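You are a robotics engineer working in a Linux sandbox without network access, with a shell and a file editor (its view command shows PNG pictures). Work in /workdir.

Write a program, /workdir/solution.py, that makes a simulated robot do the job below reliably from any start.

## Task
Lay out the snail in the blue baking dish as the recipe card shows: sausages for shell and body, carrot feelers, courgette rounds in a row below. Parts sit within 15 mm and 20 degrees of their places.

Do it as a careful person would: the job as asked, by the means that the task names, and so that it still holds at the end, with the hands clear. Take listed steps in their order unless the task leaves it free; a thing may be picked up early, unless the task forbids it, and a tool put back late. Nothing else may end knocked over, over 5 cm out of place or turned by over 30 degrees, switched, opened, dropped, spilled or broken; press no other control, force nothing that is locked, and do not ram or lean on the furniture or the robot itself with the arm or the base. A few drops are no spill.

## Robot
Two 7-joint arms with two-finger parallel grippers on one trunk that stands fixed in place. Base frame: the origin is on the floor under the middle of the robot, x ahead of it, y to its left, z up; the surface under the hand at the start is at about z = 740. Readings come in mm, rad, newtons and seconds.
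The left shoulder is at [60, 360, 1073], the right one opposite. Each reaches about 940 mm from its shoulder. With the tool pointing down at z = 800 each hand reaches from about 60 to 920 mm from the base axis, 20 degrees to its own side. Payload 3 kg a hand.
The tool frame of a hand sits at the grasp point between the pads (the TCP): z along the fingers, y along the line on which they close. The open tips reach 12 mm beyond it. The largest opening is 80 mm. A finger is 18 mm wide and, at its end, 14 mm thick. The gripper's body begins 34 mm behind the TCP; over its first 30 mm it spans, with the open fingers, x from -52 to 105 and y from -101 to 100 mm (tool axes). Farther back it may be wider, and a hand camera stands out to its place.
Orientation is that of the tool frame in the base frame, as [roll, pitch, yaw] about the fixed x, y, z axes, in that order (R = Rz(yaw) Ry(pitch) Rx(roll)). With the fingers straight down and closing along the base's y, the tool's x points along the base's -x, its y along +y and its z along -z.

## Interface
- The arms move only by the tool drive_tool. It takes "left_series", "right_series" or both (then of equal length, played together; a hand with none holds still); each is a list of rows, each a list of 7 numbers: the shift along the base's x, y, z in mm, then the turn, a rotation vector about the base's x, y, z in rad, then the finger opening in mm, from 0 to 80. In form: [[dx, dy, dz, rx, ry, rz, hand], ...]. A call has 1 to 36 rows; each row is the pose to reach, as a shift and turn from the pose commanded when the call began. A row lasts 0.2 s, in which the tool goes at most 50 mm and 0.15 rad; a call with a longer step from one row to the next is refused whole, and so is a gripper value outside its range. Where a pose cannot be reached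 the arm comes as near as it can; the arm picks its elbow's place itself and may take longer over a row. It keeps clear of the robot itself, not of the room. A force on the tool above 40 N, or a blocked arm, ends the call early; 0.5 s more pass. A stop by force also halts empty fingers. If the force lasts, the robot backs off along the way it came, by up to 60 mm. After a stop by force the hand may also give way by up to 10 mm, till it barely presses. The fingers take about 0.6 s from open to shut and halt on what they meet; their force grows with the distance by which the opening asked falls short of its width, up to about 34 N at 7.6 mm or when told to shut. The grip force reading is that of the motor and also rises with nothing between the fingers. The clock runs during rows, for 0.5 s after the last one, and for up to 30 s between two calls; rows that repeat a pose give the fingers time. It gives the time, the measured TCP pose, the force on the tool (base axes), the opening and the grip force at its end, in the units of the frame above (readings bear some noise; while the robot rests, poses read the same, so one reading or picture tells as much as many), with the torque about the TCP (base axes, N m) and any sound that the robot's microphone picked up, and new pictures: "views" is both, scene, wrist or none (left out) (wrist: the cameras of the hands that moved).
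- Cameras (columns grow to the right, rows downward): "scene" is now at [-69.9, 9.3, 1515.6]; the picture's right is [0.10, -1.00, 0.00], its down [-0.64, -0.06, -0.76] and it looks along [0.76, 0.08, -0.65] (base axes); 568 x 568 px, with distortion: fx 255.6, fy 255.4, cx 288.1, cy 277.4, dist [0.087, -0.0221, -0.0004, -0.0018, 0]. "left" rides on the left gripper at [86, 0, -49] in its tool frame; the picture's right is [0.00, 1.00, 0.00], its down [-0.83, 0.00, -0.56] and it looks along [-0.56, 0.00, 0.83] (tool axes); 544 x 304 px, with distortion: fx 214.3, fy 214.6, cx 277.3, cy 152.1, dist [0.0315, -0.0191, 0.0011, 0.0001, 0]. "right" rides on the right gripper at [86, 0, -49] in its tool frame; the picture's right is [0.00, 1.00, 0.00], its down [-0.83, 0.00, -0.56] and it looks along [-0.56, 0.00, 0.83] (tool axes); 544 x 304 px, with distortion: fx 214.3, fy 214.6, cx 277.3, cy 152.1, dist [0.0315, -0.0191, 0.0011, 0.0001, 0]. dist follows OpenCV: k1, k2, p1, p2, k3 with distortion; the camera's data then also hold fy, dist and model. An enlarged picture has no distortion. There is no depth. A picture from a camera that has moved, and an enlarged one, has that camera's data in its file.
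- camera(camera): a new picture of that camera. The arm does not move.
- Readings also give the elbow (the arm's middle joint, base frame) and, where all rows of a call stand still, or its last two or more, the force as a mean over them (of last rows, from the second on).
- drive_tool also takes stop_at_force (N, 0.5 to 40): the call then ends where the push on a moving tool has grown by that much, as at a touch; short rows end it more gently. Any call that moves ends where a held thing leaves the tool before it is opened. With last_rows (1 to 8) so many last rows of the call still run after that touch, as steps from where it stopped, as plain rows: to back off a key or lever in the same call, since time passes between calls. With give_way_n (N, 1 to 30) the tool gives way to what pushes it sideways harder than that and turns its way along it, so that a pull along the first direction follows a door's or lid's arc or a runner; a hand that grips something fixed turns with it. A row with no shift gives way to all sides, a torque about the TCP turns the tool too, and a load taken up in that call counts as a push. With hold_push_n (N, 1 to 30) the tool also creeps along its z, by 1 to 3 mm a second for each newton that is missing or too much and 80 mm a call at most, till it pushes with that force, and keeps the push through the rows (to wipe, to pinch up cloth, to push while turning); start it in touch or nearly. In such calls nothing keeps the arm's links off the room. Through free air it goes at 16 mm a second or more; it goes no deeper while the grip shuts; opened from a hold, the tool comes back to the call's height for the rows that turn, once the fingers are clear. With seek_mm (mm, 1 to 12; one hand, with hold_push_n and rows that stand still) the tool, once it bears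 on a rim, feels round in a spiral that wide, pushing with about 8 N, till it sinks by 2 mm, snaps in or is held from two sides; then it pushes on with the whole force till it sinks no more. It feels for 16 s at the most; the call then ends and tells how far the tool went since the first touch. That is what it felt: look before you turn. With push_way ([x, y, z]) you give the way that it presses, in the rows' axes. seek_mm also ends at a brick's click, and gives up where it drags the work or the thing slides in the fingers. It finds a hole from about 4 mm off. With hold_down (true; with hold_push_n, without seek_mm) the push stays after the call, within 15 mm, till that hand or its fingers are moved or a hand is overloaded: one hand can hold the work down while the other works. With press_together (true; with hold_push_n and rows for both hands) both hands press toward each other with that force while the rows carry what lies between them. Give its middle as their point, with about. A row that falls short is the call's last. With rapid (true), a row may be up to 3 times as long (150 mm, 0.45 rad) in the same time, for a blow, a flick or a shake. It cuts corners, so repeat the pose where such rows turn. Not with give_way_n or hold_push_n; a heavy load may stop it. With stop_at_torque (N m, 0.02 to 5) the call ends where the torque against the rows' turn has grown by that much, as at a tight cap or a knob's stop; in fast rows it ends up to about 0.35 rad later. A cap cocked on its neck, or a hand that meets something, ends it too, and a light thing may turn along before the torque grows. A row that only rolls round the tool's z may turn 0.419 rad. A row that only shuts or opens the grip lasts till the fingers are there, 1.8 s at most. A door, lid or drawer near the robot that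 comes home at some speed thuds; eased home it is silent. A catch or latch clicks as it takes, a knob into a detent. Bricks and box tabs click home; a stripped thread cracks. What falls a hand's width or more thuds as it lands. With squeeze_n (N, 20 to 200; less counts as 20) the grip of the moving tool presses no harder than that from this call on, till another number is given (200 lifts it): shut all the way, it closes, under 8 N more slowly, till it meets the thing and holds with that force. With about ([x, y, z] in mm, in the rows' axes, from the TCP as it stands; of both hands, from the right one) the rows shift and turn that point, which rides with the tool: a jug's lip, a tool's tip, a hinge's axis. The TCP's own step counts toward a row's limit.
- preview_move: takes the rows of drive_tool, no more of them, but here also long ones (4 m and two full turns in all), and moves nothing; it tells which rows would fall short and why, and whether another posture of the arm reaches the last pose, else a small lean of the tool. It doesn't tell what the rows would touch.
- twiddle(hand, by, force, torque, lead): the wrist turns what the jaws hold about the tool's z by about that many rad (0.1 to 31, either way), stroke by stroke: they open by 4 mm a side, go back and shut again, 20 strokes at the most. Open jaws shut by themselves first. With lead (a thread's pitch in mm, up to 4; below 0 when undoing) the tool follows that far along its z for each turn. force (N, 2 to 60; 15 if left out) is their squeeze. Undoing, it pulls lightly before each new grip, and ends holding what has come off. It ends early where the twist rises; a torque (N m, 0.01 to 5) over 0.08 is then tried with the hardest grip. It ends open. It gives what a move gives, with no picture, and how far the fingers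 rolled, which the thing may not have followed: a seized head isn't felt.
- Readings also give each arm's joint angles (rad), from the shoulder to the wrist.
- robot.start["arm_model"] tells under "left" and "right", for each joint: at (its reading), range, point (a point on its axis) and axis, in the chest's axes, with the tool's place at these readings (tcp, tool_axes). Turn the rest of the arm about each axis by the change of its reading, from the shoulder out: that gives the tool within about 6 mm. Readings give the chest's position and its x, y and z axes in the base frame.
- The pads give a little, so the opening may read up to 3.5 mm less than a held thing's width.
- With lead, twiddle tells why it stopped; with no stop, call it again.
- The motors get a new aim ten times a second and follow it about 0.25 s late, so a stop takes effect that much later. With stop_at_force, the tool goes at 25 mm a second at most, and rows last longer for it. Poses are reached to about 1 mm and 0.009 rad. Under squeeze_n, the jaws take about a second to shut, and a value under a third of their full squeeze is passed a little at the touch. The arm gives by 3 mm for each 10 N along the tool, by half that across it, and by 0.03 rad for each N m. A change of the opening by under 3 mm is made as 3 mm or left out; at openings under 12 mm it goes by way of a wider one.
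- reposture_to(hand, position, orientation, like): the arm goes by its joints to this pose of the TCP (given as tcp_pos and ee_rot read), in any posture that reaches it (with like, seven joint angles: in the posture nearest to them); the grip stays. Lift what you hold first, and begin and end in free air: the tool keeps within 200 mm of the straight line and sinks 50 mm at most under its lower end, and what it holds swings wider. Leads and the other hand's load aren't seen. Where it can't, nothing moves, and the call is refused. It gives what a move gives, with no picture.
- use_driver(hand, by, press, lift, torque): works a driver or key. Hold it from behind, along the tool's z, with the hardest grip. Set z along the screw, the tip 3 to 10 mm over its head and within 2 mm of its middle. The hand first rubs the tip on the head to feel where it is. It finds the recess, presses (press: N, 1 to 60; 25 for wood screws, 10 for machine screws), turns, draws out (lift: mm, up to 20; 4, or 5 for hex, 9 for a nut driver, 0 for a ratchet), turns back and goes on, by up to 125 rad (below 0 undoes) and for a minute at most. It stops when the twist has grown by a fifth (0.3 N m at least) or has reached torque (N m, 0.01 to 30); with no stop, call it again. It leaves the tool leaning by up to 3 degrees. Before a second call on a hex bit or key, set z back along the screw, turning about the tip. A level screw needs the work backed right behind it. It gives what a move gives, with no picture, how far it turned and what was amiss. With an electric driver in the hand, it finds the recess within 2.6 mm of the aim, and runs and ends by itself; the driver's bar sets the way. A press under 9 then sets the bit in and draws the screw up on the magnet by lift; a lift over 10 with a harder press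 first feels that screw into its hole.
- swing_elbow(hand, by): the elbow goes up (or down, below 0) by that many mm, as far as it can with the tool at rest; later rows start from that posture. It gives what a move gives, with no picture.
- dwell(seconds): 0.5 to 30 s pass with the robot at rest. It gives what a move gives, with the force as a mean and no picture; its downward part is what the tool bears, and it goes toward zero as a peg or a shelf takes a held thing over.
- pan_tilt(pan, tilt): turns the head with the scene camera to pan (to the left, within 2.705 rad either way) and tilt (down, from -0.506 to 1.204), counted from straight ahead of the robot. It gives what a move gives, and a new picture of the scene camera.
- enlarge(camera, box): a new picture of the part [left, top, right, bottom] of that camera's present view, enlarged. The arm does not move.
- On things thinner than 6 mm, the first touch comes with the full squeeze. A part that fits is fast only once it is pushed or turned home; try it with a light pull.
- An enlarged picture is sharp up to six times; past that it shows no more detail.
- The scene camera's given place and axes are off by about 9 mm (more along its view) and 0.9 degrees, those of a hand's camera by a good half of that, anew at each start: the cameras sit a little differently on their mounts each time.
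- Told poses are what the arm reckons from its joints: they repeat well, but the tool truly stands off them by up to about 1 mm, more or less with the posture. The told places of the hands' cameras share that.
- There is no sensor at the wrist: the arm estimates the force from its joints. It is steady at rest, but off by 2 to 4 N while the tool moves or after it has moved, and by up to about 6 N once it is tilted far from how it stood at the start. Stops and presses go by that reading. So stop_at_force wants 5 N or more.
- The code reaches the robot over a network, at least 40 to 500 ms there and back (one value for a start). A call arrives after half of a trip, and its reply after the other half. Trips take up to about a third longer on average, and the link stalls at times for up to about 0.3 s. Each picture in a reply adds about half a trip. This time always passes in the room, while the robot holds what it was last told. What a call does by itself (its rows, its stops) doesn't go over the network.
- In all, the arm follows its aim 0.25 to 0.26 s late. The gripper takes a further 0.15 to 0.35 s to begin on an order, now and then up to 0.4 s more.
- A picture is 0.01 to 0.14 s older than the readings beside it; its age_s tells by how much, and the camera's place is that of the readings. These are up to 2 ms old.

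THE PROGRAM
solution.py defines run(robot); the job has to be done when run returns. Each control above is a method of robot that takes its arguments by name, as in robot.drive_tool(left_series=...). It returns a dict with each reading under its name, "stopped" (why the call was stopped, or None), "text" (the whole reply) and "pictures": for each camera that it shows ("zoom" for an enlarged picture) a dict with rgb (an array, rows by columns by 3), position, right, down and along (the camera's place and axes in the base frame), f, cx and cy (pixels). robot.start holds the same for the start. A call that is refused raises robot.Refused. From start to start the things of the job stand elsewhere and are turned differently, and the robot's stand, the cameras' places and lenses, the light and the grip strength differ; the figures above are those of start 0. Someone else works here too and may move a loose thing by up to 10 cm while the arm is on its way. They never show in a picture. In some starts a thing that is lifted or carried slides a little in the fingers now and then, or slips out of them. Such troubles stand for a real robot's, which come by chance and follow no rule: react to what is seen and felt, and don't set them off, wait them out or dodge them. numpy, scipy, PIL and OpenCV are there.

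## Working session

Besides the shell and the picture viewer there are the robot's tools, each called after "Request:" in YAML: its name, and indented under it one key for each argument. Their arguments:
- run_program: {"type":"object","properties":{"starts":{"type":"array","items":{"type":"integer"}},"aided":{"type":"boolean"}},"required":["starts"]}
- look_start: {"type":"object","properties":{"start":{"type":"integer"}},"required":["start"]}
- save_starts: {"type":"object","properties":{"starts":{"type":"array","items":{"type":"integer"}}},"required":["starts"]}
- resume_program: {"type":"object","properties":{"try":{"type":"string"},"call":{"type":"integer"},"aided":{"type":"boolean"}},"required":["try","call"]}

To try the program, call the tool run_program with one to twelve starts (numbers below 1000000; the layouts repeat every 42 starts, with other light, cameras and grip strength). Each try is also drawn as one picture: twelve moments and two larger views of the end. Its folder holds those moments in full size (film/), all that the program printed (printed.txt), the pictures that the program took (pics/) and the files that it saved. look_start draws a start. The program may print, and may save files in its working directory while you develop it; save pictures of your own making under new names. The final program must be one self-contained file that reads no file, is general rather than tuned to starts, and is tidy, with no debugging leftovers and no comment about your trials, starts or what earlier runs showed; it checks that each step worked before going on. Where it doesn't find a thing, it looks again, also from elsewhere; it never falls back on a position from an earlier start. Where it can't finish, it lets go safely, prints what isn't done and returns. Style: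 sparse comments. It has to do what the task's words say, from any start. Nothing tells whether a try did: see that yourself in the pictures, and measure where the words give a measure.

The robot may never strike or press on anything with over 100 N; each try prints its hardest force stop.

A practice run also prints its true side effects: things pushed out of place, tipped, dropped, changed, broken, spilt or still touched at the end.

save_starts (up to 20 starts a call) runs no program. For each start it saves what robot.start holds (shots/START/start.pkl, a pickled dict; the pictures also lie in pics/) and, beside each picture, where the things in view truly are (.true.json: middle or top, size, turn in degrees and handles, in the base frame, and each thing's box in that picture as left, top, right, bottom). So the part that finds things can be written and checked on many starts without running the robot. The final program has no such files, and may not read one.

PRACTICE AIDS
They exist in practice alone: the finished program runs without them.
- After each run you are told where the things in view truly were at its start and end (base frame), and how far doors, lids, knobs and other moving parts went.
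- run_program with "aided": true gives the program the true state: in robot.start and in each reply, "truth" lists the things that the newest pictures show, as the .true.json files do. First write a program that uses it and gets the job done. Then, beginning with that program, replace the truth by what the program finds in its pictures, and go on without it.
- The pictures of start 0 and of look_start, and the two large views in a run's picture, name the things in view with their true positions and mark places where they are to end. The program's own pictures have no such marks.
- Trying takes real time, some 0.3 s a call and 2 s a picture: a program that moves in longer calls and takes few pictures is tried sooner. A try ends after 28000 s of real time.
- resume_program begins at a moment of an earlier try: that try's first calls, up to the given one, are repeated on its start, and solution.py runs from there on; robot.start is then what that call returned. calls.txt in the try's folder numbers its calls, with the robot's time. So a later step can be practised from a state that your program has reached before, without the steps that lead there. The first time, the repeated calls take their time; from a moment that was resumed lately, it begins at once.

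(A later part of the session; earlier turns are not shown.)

```bash
cd /workdir; cat src/e_job.py
```

```text
# ---------------------------------------------------------------- the job

# Where a hand looks from: ahead of, outward of and above the board's middle; the tool's turn and lean.
SURVEY = [(-60, 20, 184, 1.2, 0), (-70, 60, 254, 0.3, 0), (-30, 130, 254, -1.3, 0), (-200, 290, 214, 0, -0.2),
          (-10, 330, 184, 0, 0), (-50, 420, 184, -1.3, 0), (80, 370, 184, -2.8, 0.25)]
SLOTS = [slot for step in RECIPE for slot in step]


class Job:
    def __init__(self, robot):
        self.robot, self.world, self.dish_moved = robot, None, False
        self.arms = [Arm(robot, "left", 1), Arm(robot, "right", -1)]
        self.laid, self.tries, self.last = {}, dict.fromkeys(SLOTS, 0), None

    def park(self, arm):
        if arm.at(arm.rest, DOWN):
            return
        if self.world:
            arm.travel(self.world, arm.rest, DOWN)
        elif arm.move((arm.rest, DOWN)):
            raise Mishap(f"the {arm.name} hand can't move aside")

    def use(self, arm):
        self.park(self.arms[arm is self.arms[0]])

    def nearest_arm(self, p):
        return min(self.arms, key=lambda arm: norm(arm.shoulder - p))

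    # ------------------------------------------------------------ looking

    def find_dish(self):
        for arm in self.arms:
            self.park(arm)
        for pan, tilt in ((None, None), (0.0, 0.8), (0.3, 0.65), (-0.3, 0.65), (0.0, 0.5)):
            reply = self.robot.camera(camera="scene") if pan is None else self.robot.pan_tilt(pan=pan, tilt=tilt)
            place = spot_dish(View(reply["pictures"]["scene"], Camera()))
            if place:
                return place
        raise Mishap("the blue dish isn't in sight")

    def look_over(self, arm, stations, twist=0.0):
        self.use(arm)
        return [arm.look(self.world, self.world.board.world(np.array([ahead, arm.side * outward, above])), turn + twist, lean)
                for ahead, outward, above, turn, lean in stations]

    def survey(self, stations=SURVEY, twist=0.0):
        first, second = sorted(self.arms, key=lambda arm: arm.at(arm.rest, DOWN))
        return self.look_over(first, stations, twist) + self.look_over(second, stations, twist)

    def begin(self):
        self.world = world = World(*self.find_dish())
        views = self.survey()
        calibrate(world, views)
        if agreement(world, world.dish, views)[0] < 0.6:
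            raise Mishap("the dish isn't where it seemed to be")
        detect(world, views)
        refine(world, views)

    def follow_dish(self):
        """Find the dish anew; what lies in it has gone with it."""
        world, old = self.world, self.world.dish
        x, y, yaw = self.find_dish()
        world.dish = old.moved((x, y, old.p[2]), rot_z(yaw))
        views = self.survey(SURVEY[:3])
        adjust(world, [world.dish], views, (30, 20, 12, 8, 5, 3, 2), sliding)
        for part in world.others():
            if rect_distance(old.local(part.p), *Dish.size) < 0:
                part.p, part.R = world.dish.world(old.local(part.p)), world.dish.R @ old.R.T @ part.R
                part.views = []
        review(world, views)
        self.dish_moved = False

    def look_round(self, p):
        arm = self.nearest_arm(p)
        self.use(arm)
        return [arm.look(self.world, np.array([p[0], p[1], z]), turn) for z, turn in ((880, 0.9), (930, -0.3), (880, -1.5))]

    def locate(self):
        """Find what is missing: first round the place where it was, then everywhere."""
        if self.dish_moved:
            self.follow_dish()
        for part in self.world.parts:
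            if not part.known and part.searches < 3:
                if part.p.any():
                    review(self.world, self.look_round(part.p))
                if not part.known:
                    review(self.world, self.survey(twist=0.35 * (part.searches + 1)))
                    for other in self.world.parts:
                        other.searches += 1
        for part in self.world.others():
            part.searches = 0

    def check_dish(self, arm):
        """Where the hand's view casts doubt on the dish's place, look from higher up."""
        if not dish_stands(self.world, [arm.view]):
            debug("   dish in doubt")
            pose = arm.aim_p, arm.aim_R
            self.confirm_dish(self.look_over(arm, SURVEY[:2]))
            arm.travel(self.world, *pose, look=True)

    def confirm_dish(self, views):
        self.dish_moved = not dish_stands(self.world, views)
        if self.dish_moved:
            raise Mishap("the dish has moved")

    def check_parts(self, view):
        """Track the parts in a new view; whether all of them lie as they were thought to."""
        still = True
        for part in self.world.others():
            before = part.moved(part.p, part.R)
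            part.known = track(self.world, part, [view])
            shift, turn = part.offset(before)
            if not part.known or shift > 2.5: debug(f"   track {part.kind} {before.p} known {part.known} {shift:.1f} {turn:.2f}")
            still &= part.known and shift < 4 and turn < 0.12
        return still

    # ------------------------------------------------------------ handling

    def approach(self, arm, part, p, R, opening):
        """Hover, look once more, and go down to the pose by feel; gives the shift that the look called for."""
        self.use(arm)
        arm.grip, before = float(np.clip(opening, 0, 80)), part.moved(part.p, part.R)
        arm.travel(self.world, p - HOVER * R[:, 2], R, look=True)
        self.check_dish(arm)
        if not self.check_parts(arm.view):
            raise Mishap("something has moved")
        shift = part.world(before.local(p)) - p
        if abs(arm.opening - arm.grip) > 2:
            arm.set_grip(arm.grip)
        hover = p + shift - HOVER * R[:, 2], R
        if arm.move(hover, (p + shift, R), stop_at_force=8) and norm(arm.p - p - shift) > 3:
            debug("   stop at", arm.p, "for", p + shift)
            arm.move(hover)
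            part.known = False
            raise Mishap(f"the fingers met something above the {part.kind}")
        return shift

    def withdraw(self, arm):
        back = arm.aim_p - 32 * arm.aim_R[:, 2]
        if arm.move((back, arm.aim_R), (back + 40 * UP, arm.aim_R), look=True):
            arm.see()

    def pick(self, arm, part, grasp):
        self.approach(arm, part, grasp.p, grasp.R, grasp.opening)
        arm.set_grip(0)
        if abs(grasp.width - arm.opening - 2) > 2: debug(f"   opening {arm.opening:.1f} for {grasp.width:.1f}")
        if not 0.6 * grasp.width - 1 < arm.opening < grasp.width + 4:
            arm.set_grip(grasp.opening)
            self.withdraw(arm)
            part.known = False
            raise Mishap(f"the fingers didn't shut on the {part.kind}")
        arm.load, arm.hold, part.views = part, grasp[None], []
        arm.hold.cost = np.zeros(1)

    def reach(self, arm, options):
        """The grasps that this arm can get to."""
        options = options[:]
        hover = carried(HAND_POINTS, options.p - HOVER * options.R[..., 2], options.R)
        options.cost = (options.cost + arm_cost(arm, options.p, options.R) + 0.3 * arm.at(arm.rest, DOWN)
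                        + cramp(self.world.card_distance(hover).min(-1), 12, 4, 7)
                        + 0.04 * abs(arm.angles(options.p, options.R)[1] - arm.angles(arm.p, arm.R)[1]))
        return options.best()

    def plan(self, part, goal):
        """Ways to move the part, cheapest first: cost, arm, grasp, and whether it goes straight to the goal."""
        plans, every = [], grasps(self.world, part)
        for arm in self.arms:
            options = self.reach(arm, every)
            if not options:
                continue
            direct = goal and layings(self.world, arm, part, goal, options, disc(6, 3), 300)
            if direct:
                plans.append((direct.cost[0], arm, direct[0], True))
            options.cost = options.cost + relay_cost(part, options) + 2.5 + 3 * part.relays
            options = options.best()
            if options:
                plans.append((options.cost[0], arm, options[0], False))
        return sorted(plans, key=lambda plan: plan[0])

    def relay(self, arm, goal):
        """Where to set the held part down in the open, best placed for going on to the goal."""
        world, part = self.world, arm.load
        options = relays(world, arm, part, arm.hold, self.nearest_arm(goal.p) if goal else arm, goal)
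        if not options:
            raise Mishap(f"there is no room for the {part.kind}")
        if goal:
            options = options.distinct(options.to_R[:, :2, 0] * 1.5, options.to_p[:, :2] / 90)[:6]
            pose = part.p, part.R
            for k in range(len(options)):
                self.release_at(part, options.to_p[k], options.to_R[k], arm.hold)
                options.cost[k] += min([plan[0] for plan in self.plan(part, goal) if plan[3]] + [30])
            part.p, part.R = pose
            debug("   relay costs", options.cost)
        return options.best()[0]

    def release_at(self, part, p, R, hold):
        part.p, part.R = p + R @ hold.held_p[0], R @ hold.held_R[0]
        part.face_up()
        adopt(part, laid_flat(self.world, part))

    def carry(self, arm, goal, direct):
        """Lay the held part at the goal, or else in the open."""
        world, part, hold = self.world, arm.load, arm.hold
        aims = direct and layings(world, arm, part, goal, hold, disc(8, 2), 50)
        aim = aims[0] if aims else self.relay(arm, goal)
        arm.travel(world, aim.to_p + HOVER * UP, aim.to_R, look=True)
        if not self.dish_moved:
            self.check_dish(arm)
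        part.p, part.R = arm.p + arm.R @ hold.held_p[0], arm.R @ hold.held_R[0]
        seen = fit_held(world, part, arm.view)
        _d = (part.p - arm.p) @ arm.R - hold.held_p[0], np.degrees(rotvec(arm.R.T @ part.R @ hold.held_R[0].T))
        if not seen or norm(_d[0]) > 1 or norm(_d[1]) > 2: debug(f"   held {seen} {agreement(world, part, [arm.view])[0]:.2f}", *_d, arm.opening)
        if arm.opening < 4:
            raise Mishap(f"the {part.kind} has slipped out")
        hold.held_p, hold.held_R = ((part.p - arm.p) @ arm.R)[None], (arm.R.T @ part.R)[None]
        if aims:
            aims = layings(world, arm, part, goal, hold, disc(8, 2), 50)
            if not aims:
                return self.carry(arm, goal, False)
            p, R = aims.to_p[0], aims.to_R[0]
            if aims.cost[0] > 1.5: debug(f"   aim cost {aims.cost[0]:.1f} shift", p + R @ hold.held_p[0] - goal.p)
        else:
            R = aim.to_R
            p = resting(world, part.shape, aim.to_p, R, hold.held_p[0], hold.held_R[0], aim.width)[0]
        if norm(p + HOVER * UP - arm.p) > 15 or norm(rotvec(R @ arm.R.T)) > 0.15:
            arm.travel(world, p + HOVER * UP, R)
        stop = arm.move((p + HOVER * UP, R), (p - 1.0 * UP, R), stop_at_force=6)
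        if stop and (abs(arm.p[2] - p[2]) > 1.5 or "as much as" not in stop): debug("   set-down stop", arm.p - p, stop[:75] if "as much as" not in stop else "")
        if stop and (arm.p[2] > p[2] + 9 or arm.opening < 4):
            raise Mishap(f"the {part.kind} didn't come down")
        self.let_go(arm, RELEASE if aims else 14)
        self.check_parts(arm.view)

    def let_go(self, arm, gap):
        self.release_at(arm.load, arm.p, arm.R, arm.hold)
        arm.load, width = None, min(arm.hold.width[0], arm.opening + 3.5)
        arm.set_grip(max(width, arm.opening + 1) + gap)
        self.withdraw(arm)

    def nudge(self, arm, part, stroke):
        shift = self.approach(arm, part, stroke.p, stroke.R, 0)
        arm.move((stroke.to_p + shift, stroke.R), stop_at_force=12)
        arm.move((arm.aim_p - 4 * stroke.way, stroke.R))
        self.withdraw(arm)
        part.p, part.R, part.known = stroke.result.p, stroke.result.R, False

    def shift(self, parts, goal):
        """Bring one of the parts to the goal or nearer to that end; with no goal, out of the way."""
        best = None
        for part in parts:
            plans = self.plan(part, goal)
            if plans and (not best or plans[0][0] < best[0] - 1):
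                best = *plans[0], part
            if best and best[0] < 2:
                break
        if not best or best[0] > 9:
            part = best[4] if best else parts[0]
            arm = self.nearest_arm(part.p)
            now = self.reach(arm, grasps(self.world, part)).cost.min(initial=BARRED)
            strokes = now > 6 and nudges(self.world, arm, part)
            if strokes and strokes.cost[0] < now - 2:
                debug(f"  nudge {part.kind} {part.p} now {now:.1f} then {strokes.cost[0]:.1f}")
                self.last = part
                return self.nudge(arm, part, strokes[0])
            if not best:
                raise Mishap(f"the {part.kind} can't be gripped")
        cost, arm, grasp, direct, part = best
        debug(f"  {arm.name} takes {part.kind} {part.p} tilt {np.degrees(part.tilt):.0f} cost {cost:.1f} direct {direct} lean {np.degrees(np.arccos(-grasp.R[2, 2])):.0f}")
        self.last = part
        self.pick(arm, part, grasp)
        part.relays += not direct
        self.carry(arm, goal, direct)

    def recover(self):
        """Get the hands empty and off the work."""
        for arm in self.arms:
            for _ in range(3):
                if not arm.load:
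                    break
                arm.set_grip(0)
                if arm.opening < 4:
                    self.release_at(arm.load, arm.p, arm.R, arm.hold)
                    arm.load.known, arm.load = False, None
                    break
                try:
                    if self.dish_moved:
                        self.follow_dish()
                    self.carry(arm, None, False)
                except (Mishap, self.robot.Refused) as trouble:
                    print(f"Trouble: {trouble}.")
            if arm.load:
                arm.move((np.array([*arm.p[:2], TABLE_Z]), arm.R), stop_at_force=6)
                part = arm.load
                self.let_go(arm, 14)
                part.known = False

    # ------------------------------------------------------------ the recipe

    def in_place(self, part, slot, strict=False):
        shift, turn = part.offset(self.world.goal(slot))
        return part.known and part.tilt < 0.2 and shift < (9 if strict else 13) and turn < np.radians(11 if strict else 17)

    def fill(self, slot):
        while self.tries[slot] < 14:
            try:
                self.locate()
                world, goal = self.world, self.world.goal(slot)
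                self.laid.pop(slot, None)
                free = [part for part in world.others() if part not in self.laid.values()]
                parts = sorted((part for part in free if part.kind == goal.kind),
                               key=lambda part: norm(part.p - goal.p) - 300 * (part is self.last) * (norm(part.p - goal.p) > 30) - 1000 * (norm(part.p - goal.p) < 30))
                if not parts:
                    return
                if self.in_place(parts[0], slot, strict=self.tries[slot] < 4):
                    self.laid[slot] = parts[0]
                    return
                self.tries[slot] += 1
                if self.tries[slot] > 1: debug(f"{slot} try {self.tries[slot]}")
                if norm(parts[0].p - goal.p) < 30 or parts[0] is self.last:
                    parts = parts[:1]
                skin = goal.world(goal.shape.skin)
                blockers = [part for part in free if part is not parts[0] and part.distance(skin).min() < 14]
                self.shift(blockers or parts[:3], None if blockers else goal)
            except (Mishap, self.robot.Refused) as trouble:
                print(f"Trouble: {trouble}.")
                self.tries[slot] += 0.5
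                self.recover()

    def missing(self):
        return [slot for slot in SLOTS if slot not in self.laid or not self.in_place(self.laid[slot], slot)]

    def inspect(self):
        views = self.survey(SURVEY[:3])
        self.confirm_dish(views)
        adjust(self.world, [self.world.dish], views, (8, 5, 3, 2), sliding)
        for part in self.world.others():
            chosen = best_views(part, views, least=0.4)
            if len(chosen) > 1:
                found, quality = fit(self.world, part, chosen, (6, 4, 3, 2), part)
                adopt(part, found)
                part.known = quality > 0.55
        self.locate()

    def work(self):
        for _ in range(3):
            try:
                self.begin()
                break
            except (Mishap, self.robot.Refused) as trouble:
                print(f"Trouble: {trouble}.")
        else:
            return
        for _ in range(3):
            for step in RECIPE:
                for slot in step + step:
                    self.fill(slot)
            try:
                self.inspect()
                if not self.missing():
                    return
            except (Mishap, self.robot.Refused) as trouble:
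                print(f"Trouble: {trouble}.")


def run(robot):
    job = Job(robot)
    try:
        job.work()
    finally:
        job.recover()
        for arm in job.arms:
            try:
                job.park(arm)
            except (Mishap, robot.Refused) as trouble:
                print(f"Trouble: {trouble}.")
    debug("END", " ".join(f"{slot[0][:2]}:{part.offset(job.world.goal(slot))[0]:.0f}/{np.degrees(part.offset(job.world.goal(slot))[1]):.0f}" for slot, part in job.laid.items()), "DISH", job.world.dish.p[0], job.world.dish.p[1], job.world.dish.yaw)
    for kind, right, above, _ in job.missing():
        print(f"Not done: the {kind} {right:.0f} mm right of and {above:.0f} mm above the dish's middle.")
    if not job.missing():
        print("The snail is laid out.")
```

```bash
cd /workdir; cat src/b_vision.py
```

```text
# ---------------------------------------------------------------- vision

class Camera:
    """A camera's white point, and its mounting error as a shift and turn in its own axes."""

    def __init__(self):
        self.white, self.shift, self.turn = np.zeros(3), np.zeros(3), np.zeros(3)


class View:
    def __init__(self, picture, camera, tool=None):
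        self.camera, self.rgb, self.scores = camera, picture["rgb"], {}
        u, _, vt = np.linalg.svd(np.array([picture["right"], picture["down"], picture["along"]], float))
        self.told_R, self.told_p = u @ vt, np.array(picture["position"], float)
        self.f = np.array([picture["f"], picture.get("fy", picture["f"])])
        self.centre = np.array([picture["cx"], picture["cy"]])
        self.lens = np.array(picture.get("dist", np.zeros(5)), float)
        self.tool, self.mask = tool, None

    @property
    def p(self):
        return self.told_p + self.camera.shift @ self.told_R

    @property
    def R(self):
        return self.told_R @ rot(self.camera.turn @ self.told_R).T

    def project(self, points):
        q = (points - self.p) @ self.R.T
        x, y = (q[..., k] / np.maximum(q[..., 2], 1e-3) for k in (0, 1))
        r2 = np.minimum(x * x + y * y, 2.6)
        k1, k2, p1, p2, k3 = self.lens
        gain = 1 + r2 * (k1 + r2 * (k2 + r2 * k3))
        x, y = x * gain + 2 * p1 * x * y + p2 * (r2 + 2 * x * x), y * gain + p1 * (r2 + 2 * y * y) + 2 * p2 * x * y
        return np.clip(np.stack([x, y], -1) * self.f + self.centre, -5000, 5000)

    def shows(self, points):
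        """Whether the points fall in the picture, clear of the fingers."""
        if self.mask is None:
            self.mask = np.zeros(self.rgb.shape[:2], np.uint8)
            self.mask[3:-3, 3:-3] = 1
            if self.tool:
                p, R, opening = self.tool
                for finger in np.split(finger_points(opening), 2):
                    root = finger[finger[:, 2] < 0]
                    for piece in (finger[finger[:, 2] > -4] - 1.5 * UP, np.vstack([root, root * (1, 1, 0) - 34 * UP])):
                        hull = cv2.convexHull(np.int32(self.project(piece @ R.T + p)))
                        cv2.fillPoly(self.mask, [hull], 0)
                        cv2.polylines(self.mask, [hull], True, 0, 6)
        pixels = np.int32(np.clip(self.project(points) + 0.5, 0, np.array(self.mask.shape[::-1]) - 1))
        return self.mask[pixels[..., 1], pixels[..., 0]] > 0

    def log_colour(self):
        return np.log(cv2.GaussianBlur(self.rgb.astype(np.float32), (0, 0), 0.8) + 8)

    def score(self, colour, points):
        """How much the picture has that colour at the points, from 0 to 1."""
        if colour not in self.scores:
            red, green, blue = np.moveaxis(self.log_colour() - self.camera.white, -1, 0)
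            u, v = red - green, green - blue
            greenness = np.minimum(v - 1.4 * u, v - 0.85 * u)
            wood = greenness[(u > 0.06) & (u < 0.3)]
            wood = np.clip(np.percentile(wood, 85), 0.01, 0.09) if len(wood) > 3000 else 0.01
            value = {"meat": (u - 0.65 * v - 0.05) / 0.15, "red": (u - 0.14) / 0.24,
                     "orange": np.minimum((u + v - 0.45) / 0.36, (v - 0.7 * u - 0.01) / 0.14),
                     "green": np.minimum(greenness - wood - 0.02, 0.25 - u) / 0.11,
                     "blue": -(u + v + 0.05) / 0.24, "white": 1.25 - (u + v) / 0.28}[colour]
            self.scores[colour] = np.clip(value, 0, 1).astype(np.float32)
        pixels = self.project(points)
        return map_coordinates(self.scores[colour], [pixels[..., 1], pixels[..., 0]], order=1, mode="nearest")

    def merit(self, points):
        """Near, steep views count the most."""
        sight = self.p - points
        return self.shows(points) * (sight[..., 2] / norm(sight)) * (200 / norm(sight))


def balance_white(world, views):
    grid = np.array([(x, side * y, 6.0) for x in range(-150, 151, 15) for y in range(250, 411, 15) for side in (1, -1)])
    points = world.board.world(grid)
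    for camera in {view.camera for view in views}:
        samples = []
        for view in (view for view in views if view.camera is camera):
            pixels = np.int32(view.project(points[view.shows(points) & ~world.hidden(view.p, points)]))
            samples.append(view.log_colour()[pixels[:, 1], pixels[:, 0]])
            view.scores = {}
        samples = np.vstack(samples)
        camera.white = np.median(samples - samples[:, 1:2], 0)


def overlapped(world, view, points, colour, skip):
    """Whether another part covers the points in the view, or joins them in the same colour."""
    result = np.zeros(len(points), bool)
    eye = view.p
    sight, depth = unit(points - eye), norm(points - eye)
    for part in world.others(skip):
        if norm(np.cross(part.p - eye, sight)).min(initial=99) < 60:
            beads = part.world(part.shape.beads) - eye
            along = sight @ beads.T
            near = dot(beads, beads) - along ** 2 < (part.shape.bead_radius + 1.0) ** 2
            alike = (part.shape.colour == "green") == (colour == "green")
            result |= (near & ((along < depth[:, None] + 5) | alike)).any(1)
    return result


def find_edges(world, body, view, span, skip):
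    """Visible outline points of a body, their normals, the way from them to the seen edge, and px per mm."""
    eye = view.p
    points, normals = body.shape.outline(body.local(eye))
    points, normals = body.world(points), normals @ body.R.T
    shown = view.shows(points) & view.shows(points + normals) & ~world.hidden(eye, points + 0.6 * UP)
    points, normals = points[shown], normals[shown]
    shown = ~overlapped(world, view, points, body.shape.colour, skip)
    points, normals = points[shown], normals[shown]
    scale = norm(view.project(points + normals) - view.project(points))
    if not len(points):
        return points, normals, scale, scale
    pitch = np.maximum(0.5 / scale, 0.3)
    count = int(span / np.median(pitch)) + 8
    steps = np.arange(-count, count + 1)
    colour = "red" if body.kind == "carrot" else body.shape.colour
    profile = view.score(colour, points[:, None] + (pitch[:, None] * steps)[..., None] * normals[:, None])
    smooth = uniform_filter1d(profile, 5, axis=1)
    drop = smooth[:, :-9] - smooth[:, 9:]
    above, below = profile[:, 4:-5], profile[:, 5:-4]
    valid = (above >= 0.5) & (below < 0.5) & (drop > 0.4)
    way = pitch[:, None] * (steps[4:-5] + (above - 0.5) / np.maximum(above - below, 1e-6))
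    pick = np.arange(len(points)), np.where(valid, drop - 0.4 * abs(way) / span, -9).argmax(1)
    return points, normals, np.where(valid[pick], way[pick], np.nan), scale


def adjust(world, bodies, views, spans, stiffness, cameras=(), skip=None):
    """Move the bodies, and the mounts of the given cameras, till the outlines lie on the seen edges.

    stiffness(body) weighs a body's shift and turn away from the pose that it had before, and its blur in px."""
    anchors = [(body.p.copy(), body.R, stiffness(body)) for body in bodies]
    size = 7 * len(bodies) + 6 * len(cameras)
    for span in spans:
        rows, ways, prior, pull = [], [], np.zeros((size, size)), np.zeros(size)
        for i, body in enumerate(bodies):
            k = 7 * i
            p, R, weight = anchors[i]
            prior[k:k + 7, k:k + 7] = weight
            pull[k:k + 7] = weight @ np.r_[p - body.p, rotvec(R @ body.R.T), 0]
            for view in views:
                points, normals, way, scale = find_edges(world, body, view, span, skip or body)
                seen = ~np.isnan(way)
                points, normals, scale = points[seen], normals[seen], np.minimum(scale[seen], 2.0)
                row = np.zeros((len(points), size))
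                row[:, k:k + 7] = np.c_[normals, np.cross(points - body.p, normals), 1 / scale]
                if view.camera in cameras:
                    j = 7 * len(bodies) + 6 * cameras.index(view.camera)
                    row[:, j:j + 6] = -np.c_[normals @ view.told_R.T, np.cross(points - view.p, normals) @ view.told_R.T]
                rows.append(row * scale[:, None])
                ways.append(way[seen] * scale)
        for i, camera in enumerate(cameras):
            j = 7 * len(bodies) + 6 * i
            weight = np.array([5, 5, 12, 0.012, 0.012, 0.012]) ** -2.0
            prior[j:j + 6, j:j + 6], pull[j:j + 6] = np.diag(weight), -weight * np.r_[camera.shift, camera.turn]
        rows, ways, step = np.vstack(rows), np.concatenate(ways), np.zeros(size)
        for width in (0.6 * span, 0.3 * span, 0.25 * span):
            weighted = rows.T / (1 + ((ways - rows @ step) / width) ** 2)
            step = np.linalg.solve(weighted @ rows + prior, weighted @ ways + pull)
        for i, body in enumerate(bodies):
            body.p, body.R = body.p + step[7 * i:7 * i + 3], rot(step[7 * i + 3:7 * i + 6]) @ body.R
        for i, camera in enumerate(cameras):
            change = step[7 * len(bodies) + 6 * i:][:6]
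            camera.shift, camera.turn = camera.shift + change[:3], camera.turn + change[3:]


def leeway(*sigmas):
    return np.diag(np.array(sigmas, float) ** -2)


def sliding(body):
    return leeway(20, 20, 0.01, 1e-4, 1e-4, 0.5, 0.35)


def floating(body):
    return leeway(20, 20, 8, 0.4, 0.4, 0.5, 0.35)


def agreement(world, body, views, skip=None, tolerance=1.4):
    """The share of the visible outline that lies on an edge, and how many of its points are visible."""
    hits = total = 0
    for view in views:
        _, _, way, scale = find_edges(world, body, view, tolerance + 1.6, skip or body)
        miss = np.nan_to_num(way, nan=99.0) / np.maximum(1.6 / scale, tolerance)
        hits, total = hits + (1 / (1 + miss ** 4)).sum(), total + len(way)
    return hits / max(total, 1), total


def best_views(body, views, count=4, least=0.12):
    merit = [view.merit(body.world(body.shape.beads)).mean() for view in views]
    return [views[i] for i in np.argsort(merit)[::-1][:count] if merit[i] > least]


def laid_flat(world, body):
    flat = body.moved(body.p, rot(swing(body.R[:, 2], UP)) @ body.R)
    flat.p[2], flat.flat = world.level(body.p) + body.shape.half_height, True
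    return flat


def fit(world, guess, views, spans, skip):
    """The pose near the guess that the views show, taken as flat where that fits as well; and its agreement."""
    free = guess.moved(guess.p, guess.R)
    free.views, free.flat = views, False
    adjust(world, [free], views, spans, floating, skip=skip)
    free.face_up()
    options = [(free, 0.0)]
    flat = laid_flat(world, free)
    if abs(flat.p[2] - free.p[2]) < 6:
        adjust(world, [flat], views, (4, 3, 2), sliding, skip=skip)
        skin = flat.world(flat.shape.skin)
        alone = np.ptp(world.level(flat.p + 1.1 * (skin - flat.p))) == 0 and world.part_distance(skin, skip).min() > -2
        if world.fixed_distance(skin).min() > -2.5:
            options.append((flat, 0.2 if alone else 0.06))
    best = guess, 0.0, 0.0
    for body, bonus in options:
        quality, total = agreement(world, body, views, skip)
        skin = body.world(body.shape.skin)
        rests = world.fixed_distance(skin).min() > -6 and world.distance(skin, skip).min() < 6
        if rests and total >= 20 and (body.tilt < 1.2 or body.kind == "round") and quality + bonus > best[2]:
            best = body, quality, quality + bonus
    return best[:2]


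def adopt(part, found):
    part.p, part.R, part.flat, part.views, part.known = found.p, found.R, found.flat, found.views, True


def template_guesses(world, kind, blob, grid):
    """Flat poses of that kind which cover the blob of the top-down map best."""
    shape, cell = SHAPES[kind], norm(grid[0, 1] - grid[0, 0])
    span = np.arange(-30, 31) * cell
    patch = np.stack([*np.meshgrid(span, span, indexing="ij"), np.zeros((61, 61))], -1)
    found = []
    for yaw in [0.0] if kind == "round" else np.arange(0, PERIOD.get(kind, 2 * np.pi), np.pi / 12):
        distance = shape.distance(patch @ rot_z(yaw))
        inside, ring = distance < 0, (distance > 2) & (distance < 9)
        match = cv2.filter2D(blob, -1, np.float32(inside / inside.sum() - 0.7 * ring / ring.sum()),
                             borderType=cv2.BORDER_CONSTANT)
        at = np.unravel_index(match.argmax(), match.shape)
        found.append((match[at], laid_flat(world, Body(kind, grid[at], rot_z(world.board.yaw + yaw)))))
    found.sort(key=lambda pair: -pair[0])
    guesses = []
    for match, guess in found:
        if match > max(0.3, found[0][0] - 0.25) and all(guess.offset(other)[1] > 1 for other in guesses):
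            guesses.append(guess)
    return guesses[:2]


def detect(world, views):
    """Look in the views for the parts whose places aren't known."""
    xs, ys = np.meshgrid(np.arange(-340, 300, 2.0), np.arange(-590, 590, 2.0), indexing="ij")
    grid = world.board.world(np.stack([xs, ys, 0 * xs + 14], -1))
    points = grid.reshape(-1, 3)
    weights = [(view.merit(points) * ~world.hidden(view.p, points)) ** 6 for view in views]
    for colour in ("green", "orange", "meat"):
        if all(part.known for part in world.parts if part.shape.colour == colour):
            continue
        chart = sum(w * view.score(colour, points) for w, view in zip(weights, views)) / (sum(weights) + 1e-5)
        chart = np.float32(chart.reshape(xs.shape))
        chart = np.maximum(chart, binary_fill_holes(chart > 0.45) * np.float32(0.8 if colour == "green" else 0))
        tried = {}
        while True:
            missing = {part.kind: part for part in world.parts if not part.known and part.shape.colour == colour}
            for part in world.others():
                near = norm(grid - part.p) < 70
                chart[near] *= part.distance(grid[near] * (1, 1, 0) + part.p[2] * UP) > 3
            solid = cv2.morphologyEx(np.uint8(chart > 0.45), cv2.MORPH_OPEN, np.ones((4, 4)))
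            count, labels, stats, _ = cv2.connectedComponentsWithStats(solid)
            options = []
            for i in (i for i in range(1, count) if 50 < stats[i, 4] < 3000):
                left, top, width, height, _ = stats[i]
                box = np.s_[max(top - 12, 0):top + height + 12, max(left - 12, 0):left + width + 12]
                for kind in missing:
                    key = (kind, *stats[i])
                    if key not in tried:
                        tried[key] = fit_blob(world, kind, chart[box] * (labels[box] == i), grid[box], views)
                    found, quality = tried[key]
                    if quality > 0.6:
                        inside = labels[box] == i
                        distance = found.distance(grid[box] * (1, 1, 0) + found.p[2] * UP)
                        if inside[distance < 0].sum() > 0.5 * (distance < 0).sum():
                            options.append((quality + 0.5 * (distance[inside] < 4).mean(), key))
            if not options:
                break
            key = max(options)[1]
            adopt(missing[key[0]], tried[key][0])
            tried[key] = None, 0


def fit_blob(world, kind, blob, grid, views):
    best = None, 0.0
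    for leans in ([(0, 0)], [(0.7, 0), (-0.7, 0)] + [(0, 0.7), (0, -0.7), (1.5, 0), (0, 1.5)] * (kind == "round")):
        for guess in template_guesses(world, kind, blob, grid):
            chosen = best_views(guess, views)
            for lean in leans if chosen else ():
                start = guess.moved(guess.p, guess.R @ rot([*lean, 0]))
                best = max(best, fit(world, start, chosen, (12, 9, 6, 4, 3, 2), start), key=lambda pair: pair[1])
        if not 0.4 < best[1] < 0.85:
            break
    return best


def track(world, part, views):
    """Confirm or correct a part's pose by new views; False if they show that it isn't there."""
    views = best_views(part, views, least=0.45)
    if agreement(world, part, views)[1] < 18:
        return True
    trial = part.moved(part.p, part.R)
    adjust(world, [trial], views, (9, 6, 4, 3, 2), sliding, skip=part)
    shift, turn = trial.offset(part)
    quality = agreement(world, trial, views, part)[0]
    if quality > 0.55 and shift < 2.5 and turn < 0.07 and part.views:
        part.views = views + best_views(part, part.views, max(4 - len(views), 0))
        adjust(world, [part], part.views, (3, 2), sliding if part.flat else floating)
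    elif quality > 0.7 and part.flat and world.level(trial.p) == world.level(part.p):
        trial.views = views
        adopt(part, trial)
    else:
        return bool(part.views) and shift < 3.5 and turn < 0.15 and agreement(world, part, views, tolerance=3)[0] > 0.55
    return True


def review(world, views):
    """Bring the parts up to date with new views."""
    for part in world.others():
        part.known = track(world, part, views)
    for part in world.parts:
        if not part.known and best_views(part, views):
            found, quality = fit(world, part, best_views(part, views), (12, 9, 6, 4, 3, 2), part)
            if quality > 0.75:
                adopt(part, found)
    if len(world.others()) < len(world.parts):
        detect(world, views)


def beyond_noise(values, noise):
    return values ** 5 / (values ** 4 + np.array(noise) ** 4)


def fit_held(world, part, view):
    """Correct the pose of a part between the fingers where the view clearly shows that it has slid."""
    p, R, _ = view.tool
    pivot, to_tool = p + 5 * R[:, 2], np.eye(7)
    to_tool[:3, :3], to_tool[:3, 3:6], to_tool[3:6, 3:6] = R.T, np.cross(pivot - part.p, R.T), R.T
    stiffness, best, found = to_tool.T @ leeway(1.5, 0.6, 1.5, 0.15, 0.1, 0.1, 1.5) @ to_tool, 0.45, None
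    for slide, pitch in ((0, 0), (0, 0.35), (0, -0.35), (10, 0), (-10, 0)):
        turn = rot(pitch * R[:, 1])
        trial = part.moved(pivot + turn @ (part.p - pivot) + slide * R[:, 0], turn @ part.R)
        adjust(world, [trial], [view], (9, 6, 4, 3, 2), lambda body: stiffness, skip=part)
        quality, total = agreement(world, trial, [view], part)
        if total >= 10 and quality > best:
            best, found = quality + 0.15, trial
        if best > 0.85:
            break
    if found:
        sight = unit(pivot - view.p)
        axes = np.column_stack([sight, R[:, 1], np.cross(sight, R[:, 1])])
        shift = axes @ beyond_noise((found.world(part.local(pivot)) - pivot) @ axes, (12, 2, 2))
        turn = R @ beyond_noise(rotvec(found.R @ part.R.T) @ R, (0.2, 0.1, 0.14))
        part.p, part.R = pivot + shift + rot(turn) @ (part.p - pivot), rot(turn) @ part.R
    return bool(found)


def spot_dish(view):
    """The dish's rough place (x, y, yaw) in a view from the head, or None."""
    xs, ys = np.meshgrid(np.arange(300, 1100, 4.0), np.arange(-600, 600, 4.0), indexing="ij")
    grid = np.stack([xs, ys, 0 * xs + (FLOOR_Z + RIM_Z) / 2], -1)
    colour = view.log_colour()
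    pixels = view.project(grid)
    blue = map_coordinates(colour[..., 2] - colour[..., 0], [pixels[..., 1], pixels[..., 0]], order=1)
    for threshold in (0.26, 0.2, 0.34, 0.14, 0.42, 0.08):
        mask = cv2.morphologyEx(np.uint8(blue > threshold), cv2.MORPH_CLOSE, np.ones((3, 3)))
        mask = cv2.morphologyEx(np.uint8(binary_fill_holes(mask)), cv2.MORPH_OPEN, np.ones((7, 7)))
        for contour in cv2.findContours(mask, cv2.RETR_EXTERNAL, cv2.CHAIN_APPROX_NONE)[0]:
            (x, y), (a, b), angle = cv2.minAreaRect(np.float32(grid[contour[:, 0, 1], contour[:, 0, 0], :2]))
            area = 16 * cv2.contourArea(cv2.convexHull(contour))
            if 245 < min(a, b) < 320 and 360 < max(a, b) < 425 and area > 0.85 * a * b:
                return x, y, wrap(2 * np.radians(angle + (90 if a > b else 0))) / 2
    return None


def dish_stands(world, views):
    quality, total = agreement(world, world.dish, views, tolerance=4.5)
    return total < 15 or quality > 0.45


def calibrate(world, views):
    """Fit the dish, the board and the cameras' mounts to the views."""
    cameras = list(dict.fromkeys(view.camera for view in views))
    balance_white(world, views)
    adjust(world, [world.dish], views, (30, 20, 12), sliding)
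    adjust(world, [world.dish], views, (20, 12, 8, 5, 3, 2), sliding, cameras)
    world.board = world.board.moved(world.dish.p * (1, 1, 0) + (BOARD_Z - 6) * UP, world.dish.R)
    for view in views:
        view.mask = None
    balance_white(world, views)
    adjust(world, [world.board], views, (20, 10, 5, 3), sliding)


def refine(world, views):
    """Fit the mounts once more, to the parts that lie flat as well."""
    cameras = list(dict.fromkeys(view.camera for view in views))
    flat = [part for part in world.others() if part.flat]
    adjust(world, [world.dish, world.board] + flat, views, (3, 2, 2), sliding, cameras)
    for part in world.others():
        adopt(part, fit(world, part, part.views, (3, 2), part)[0])
```

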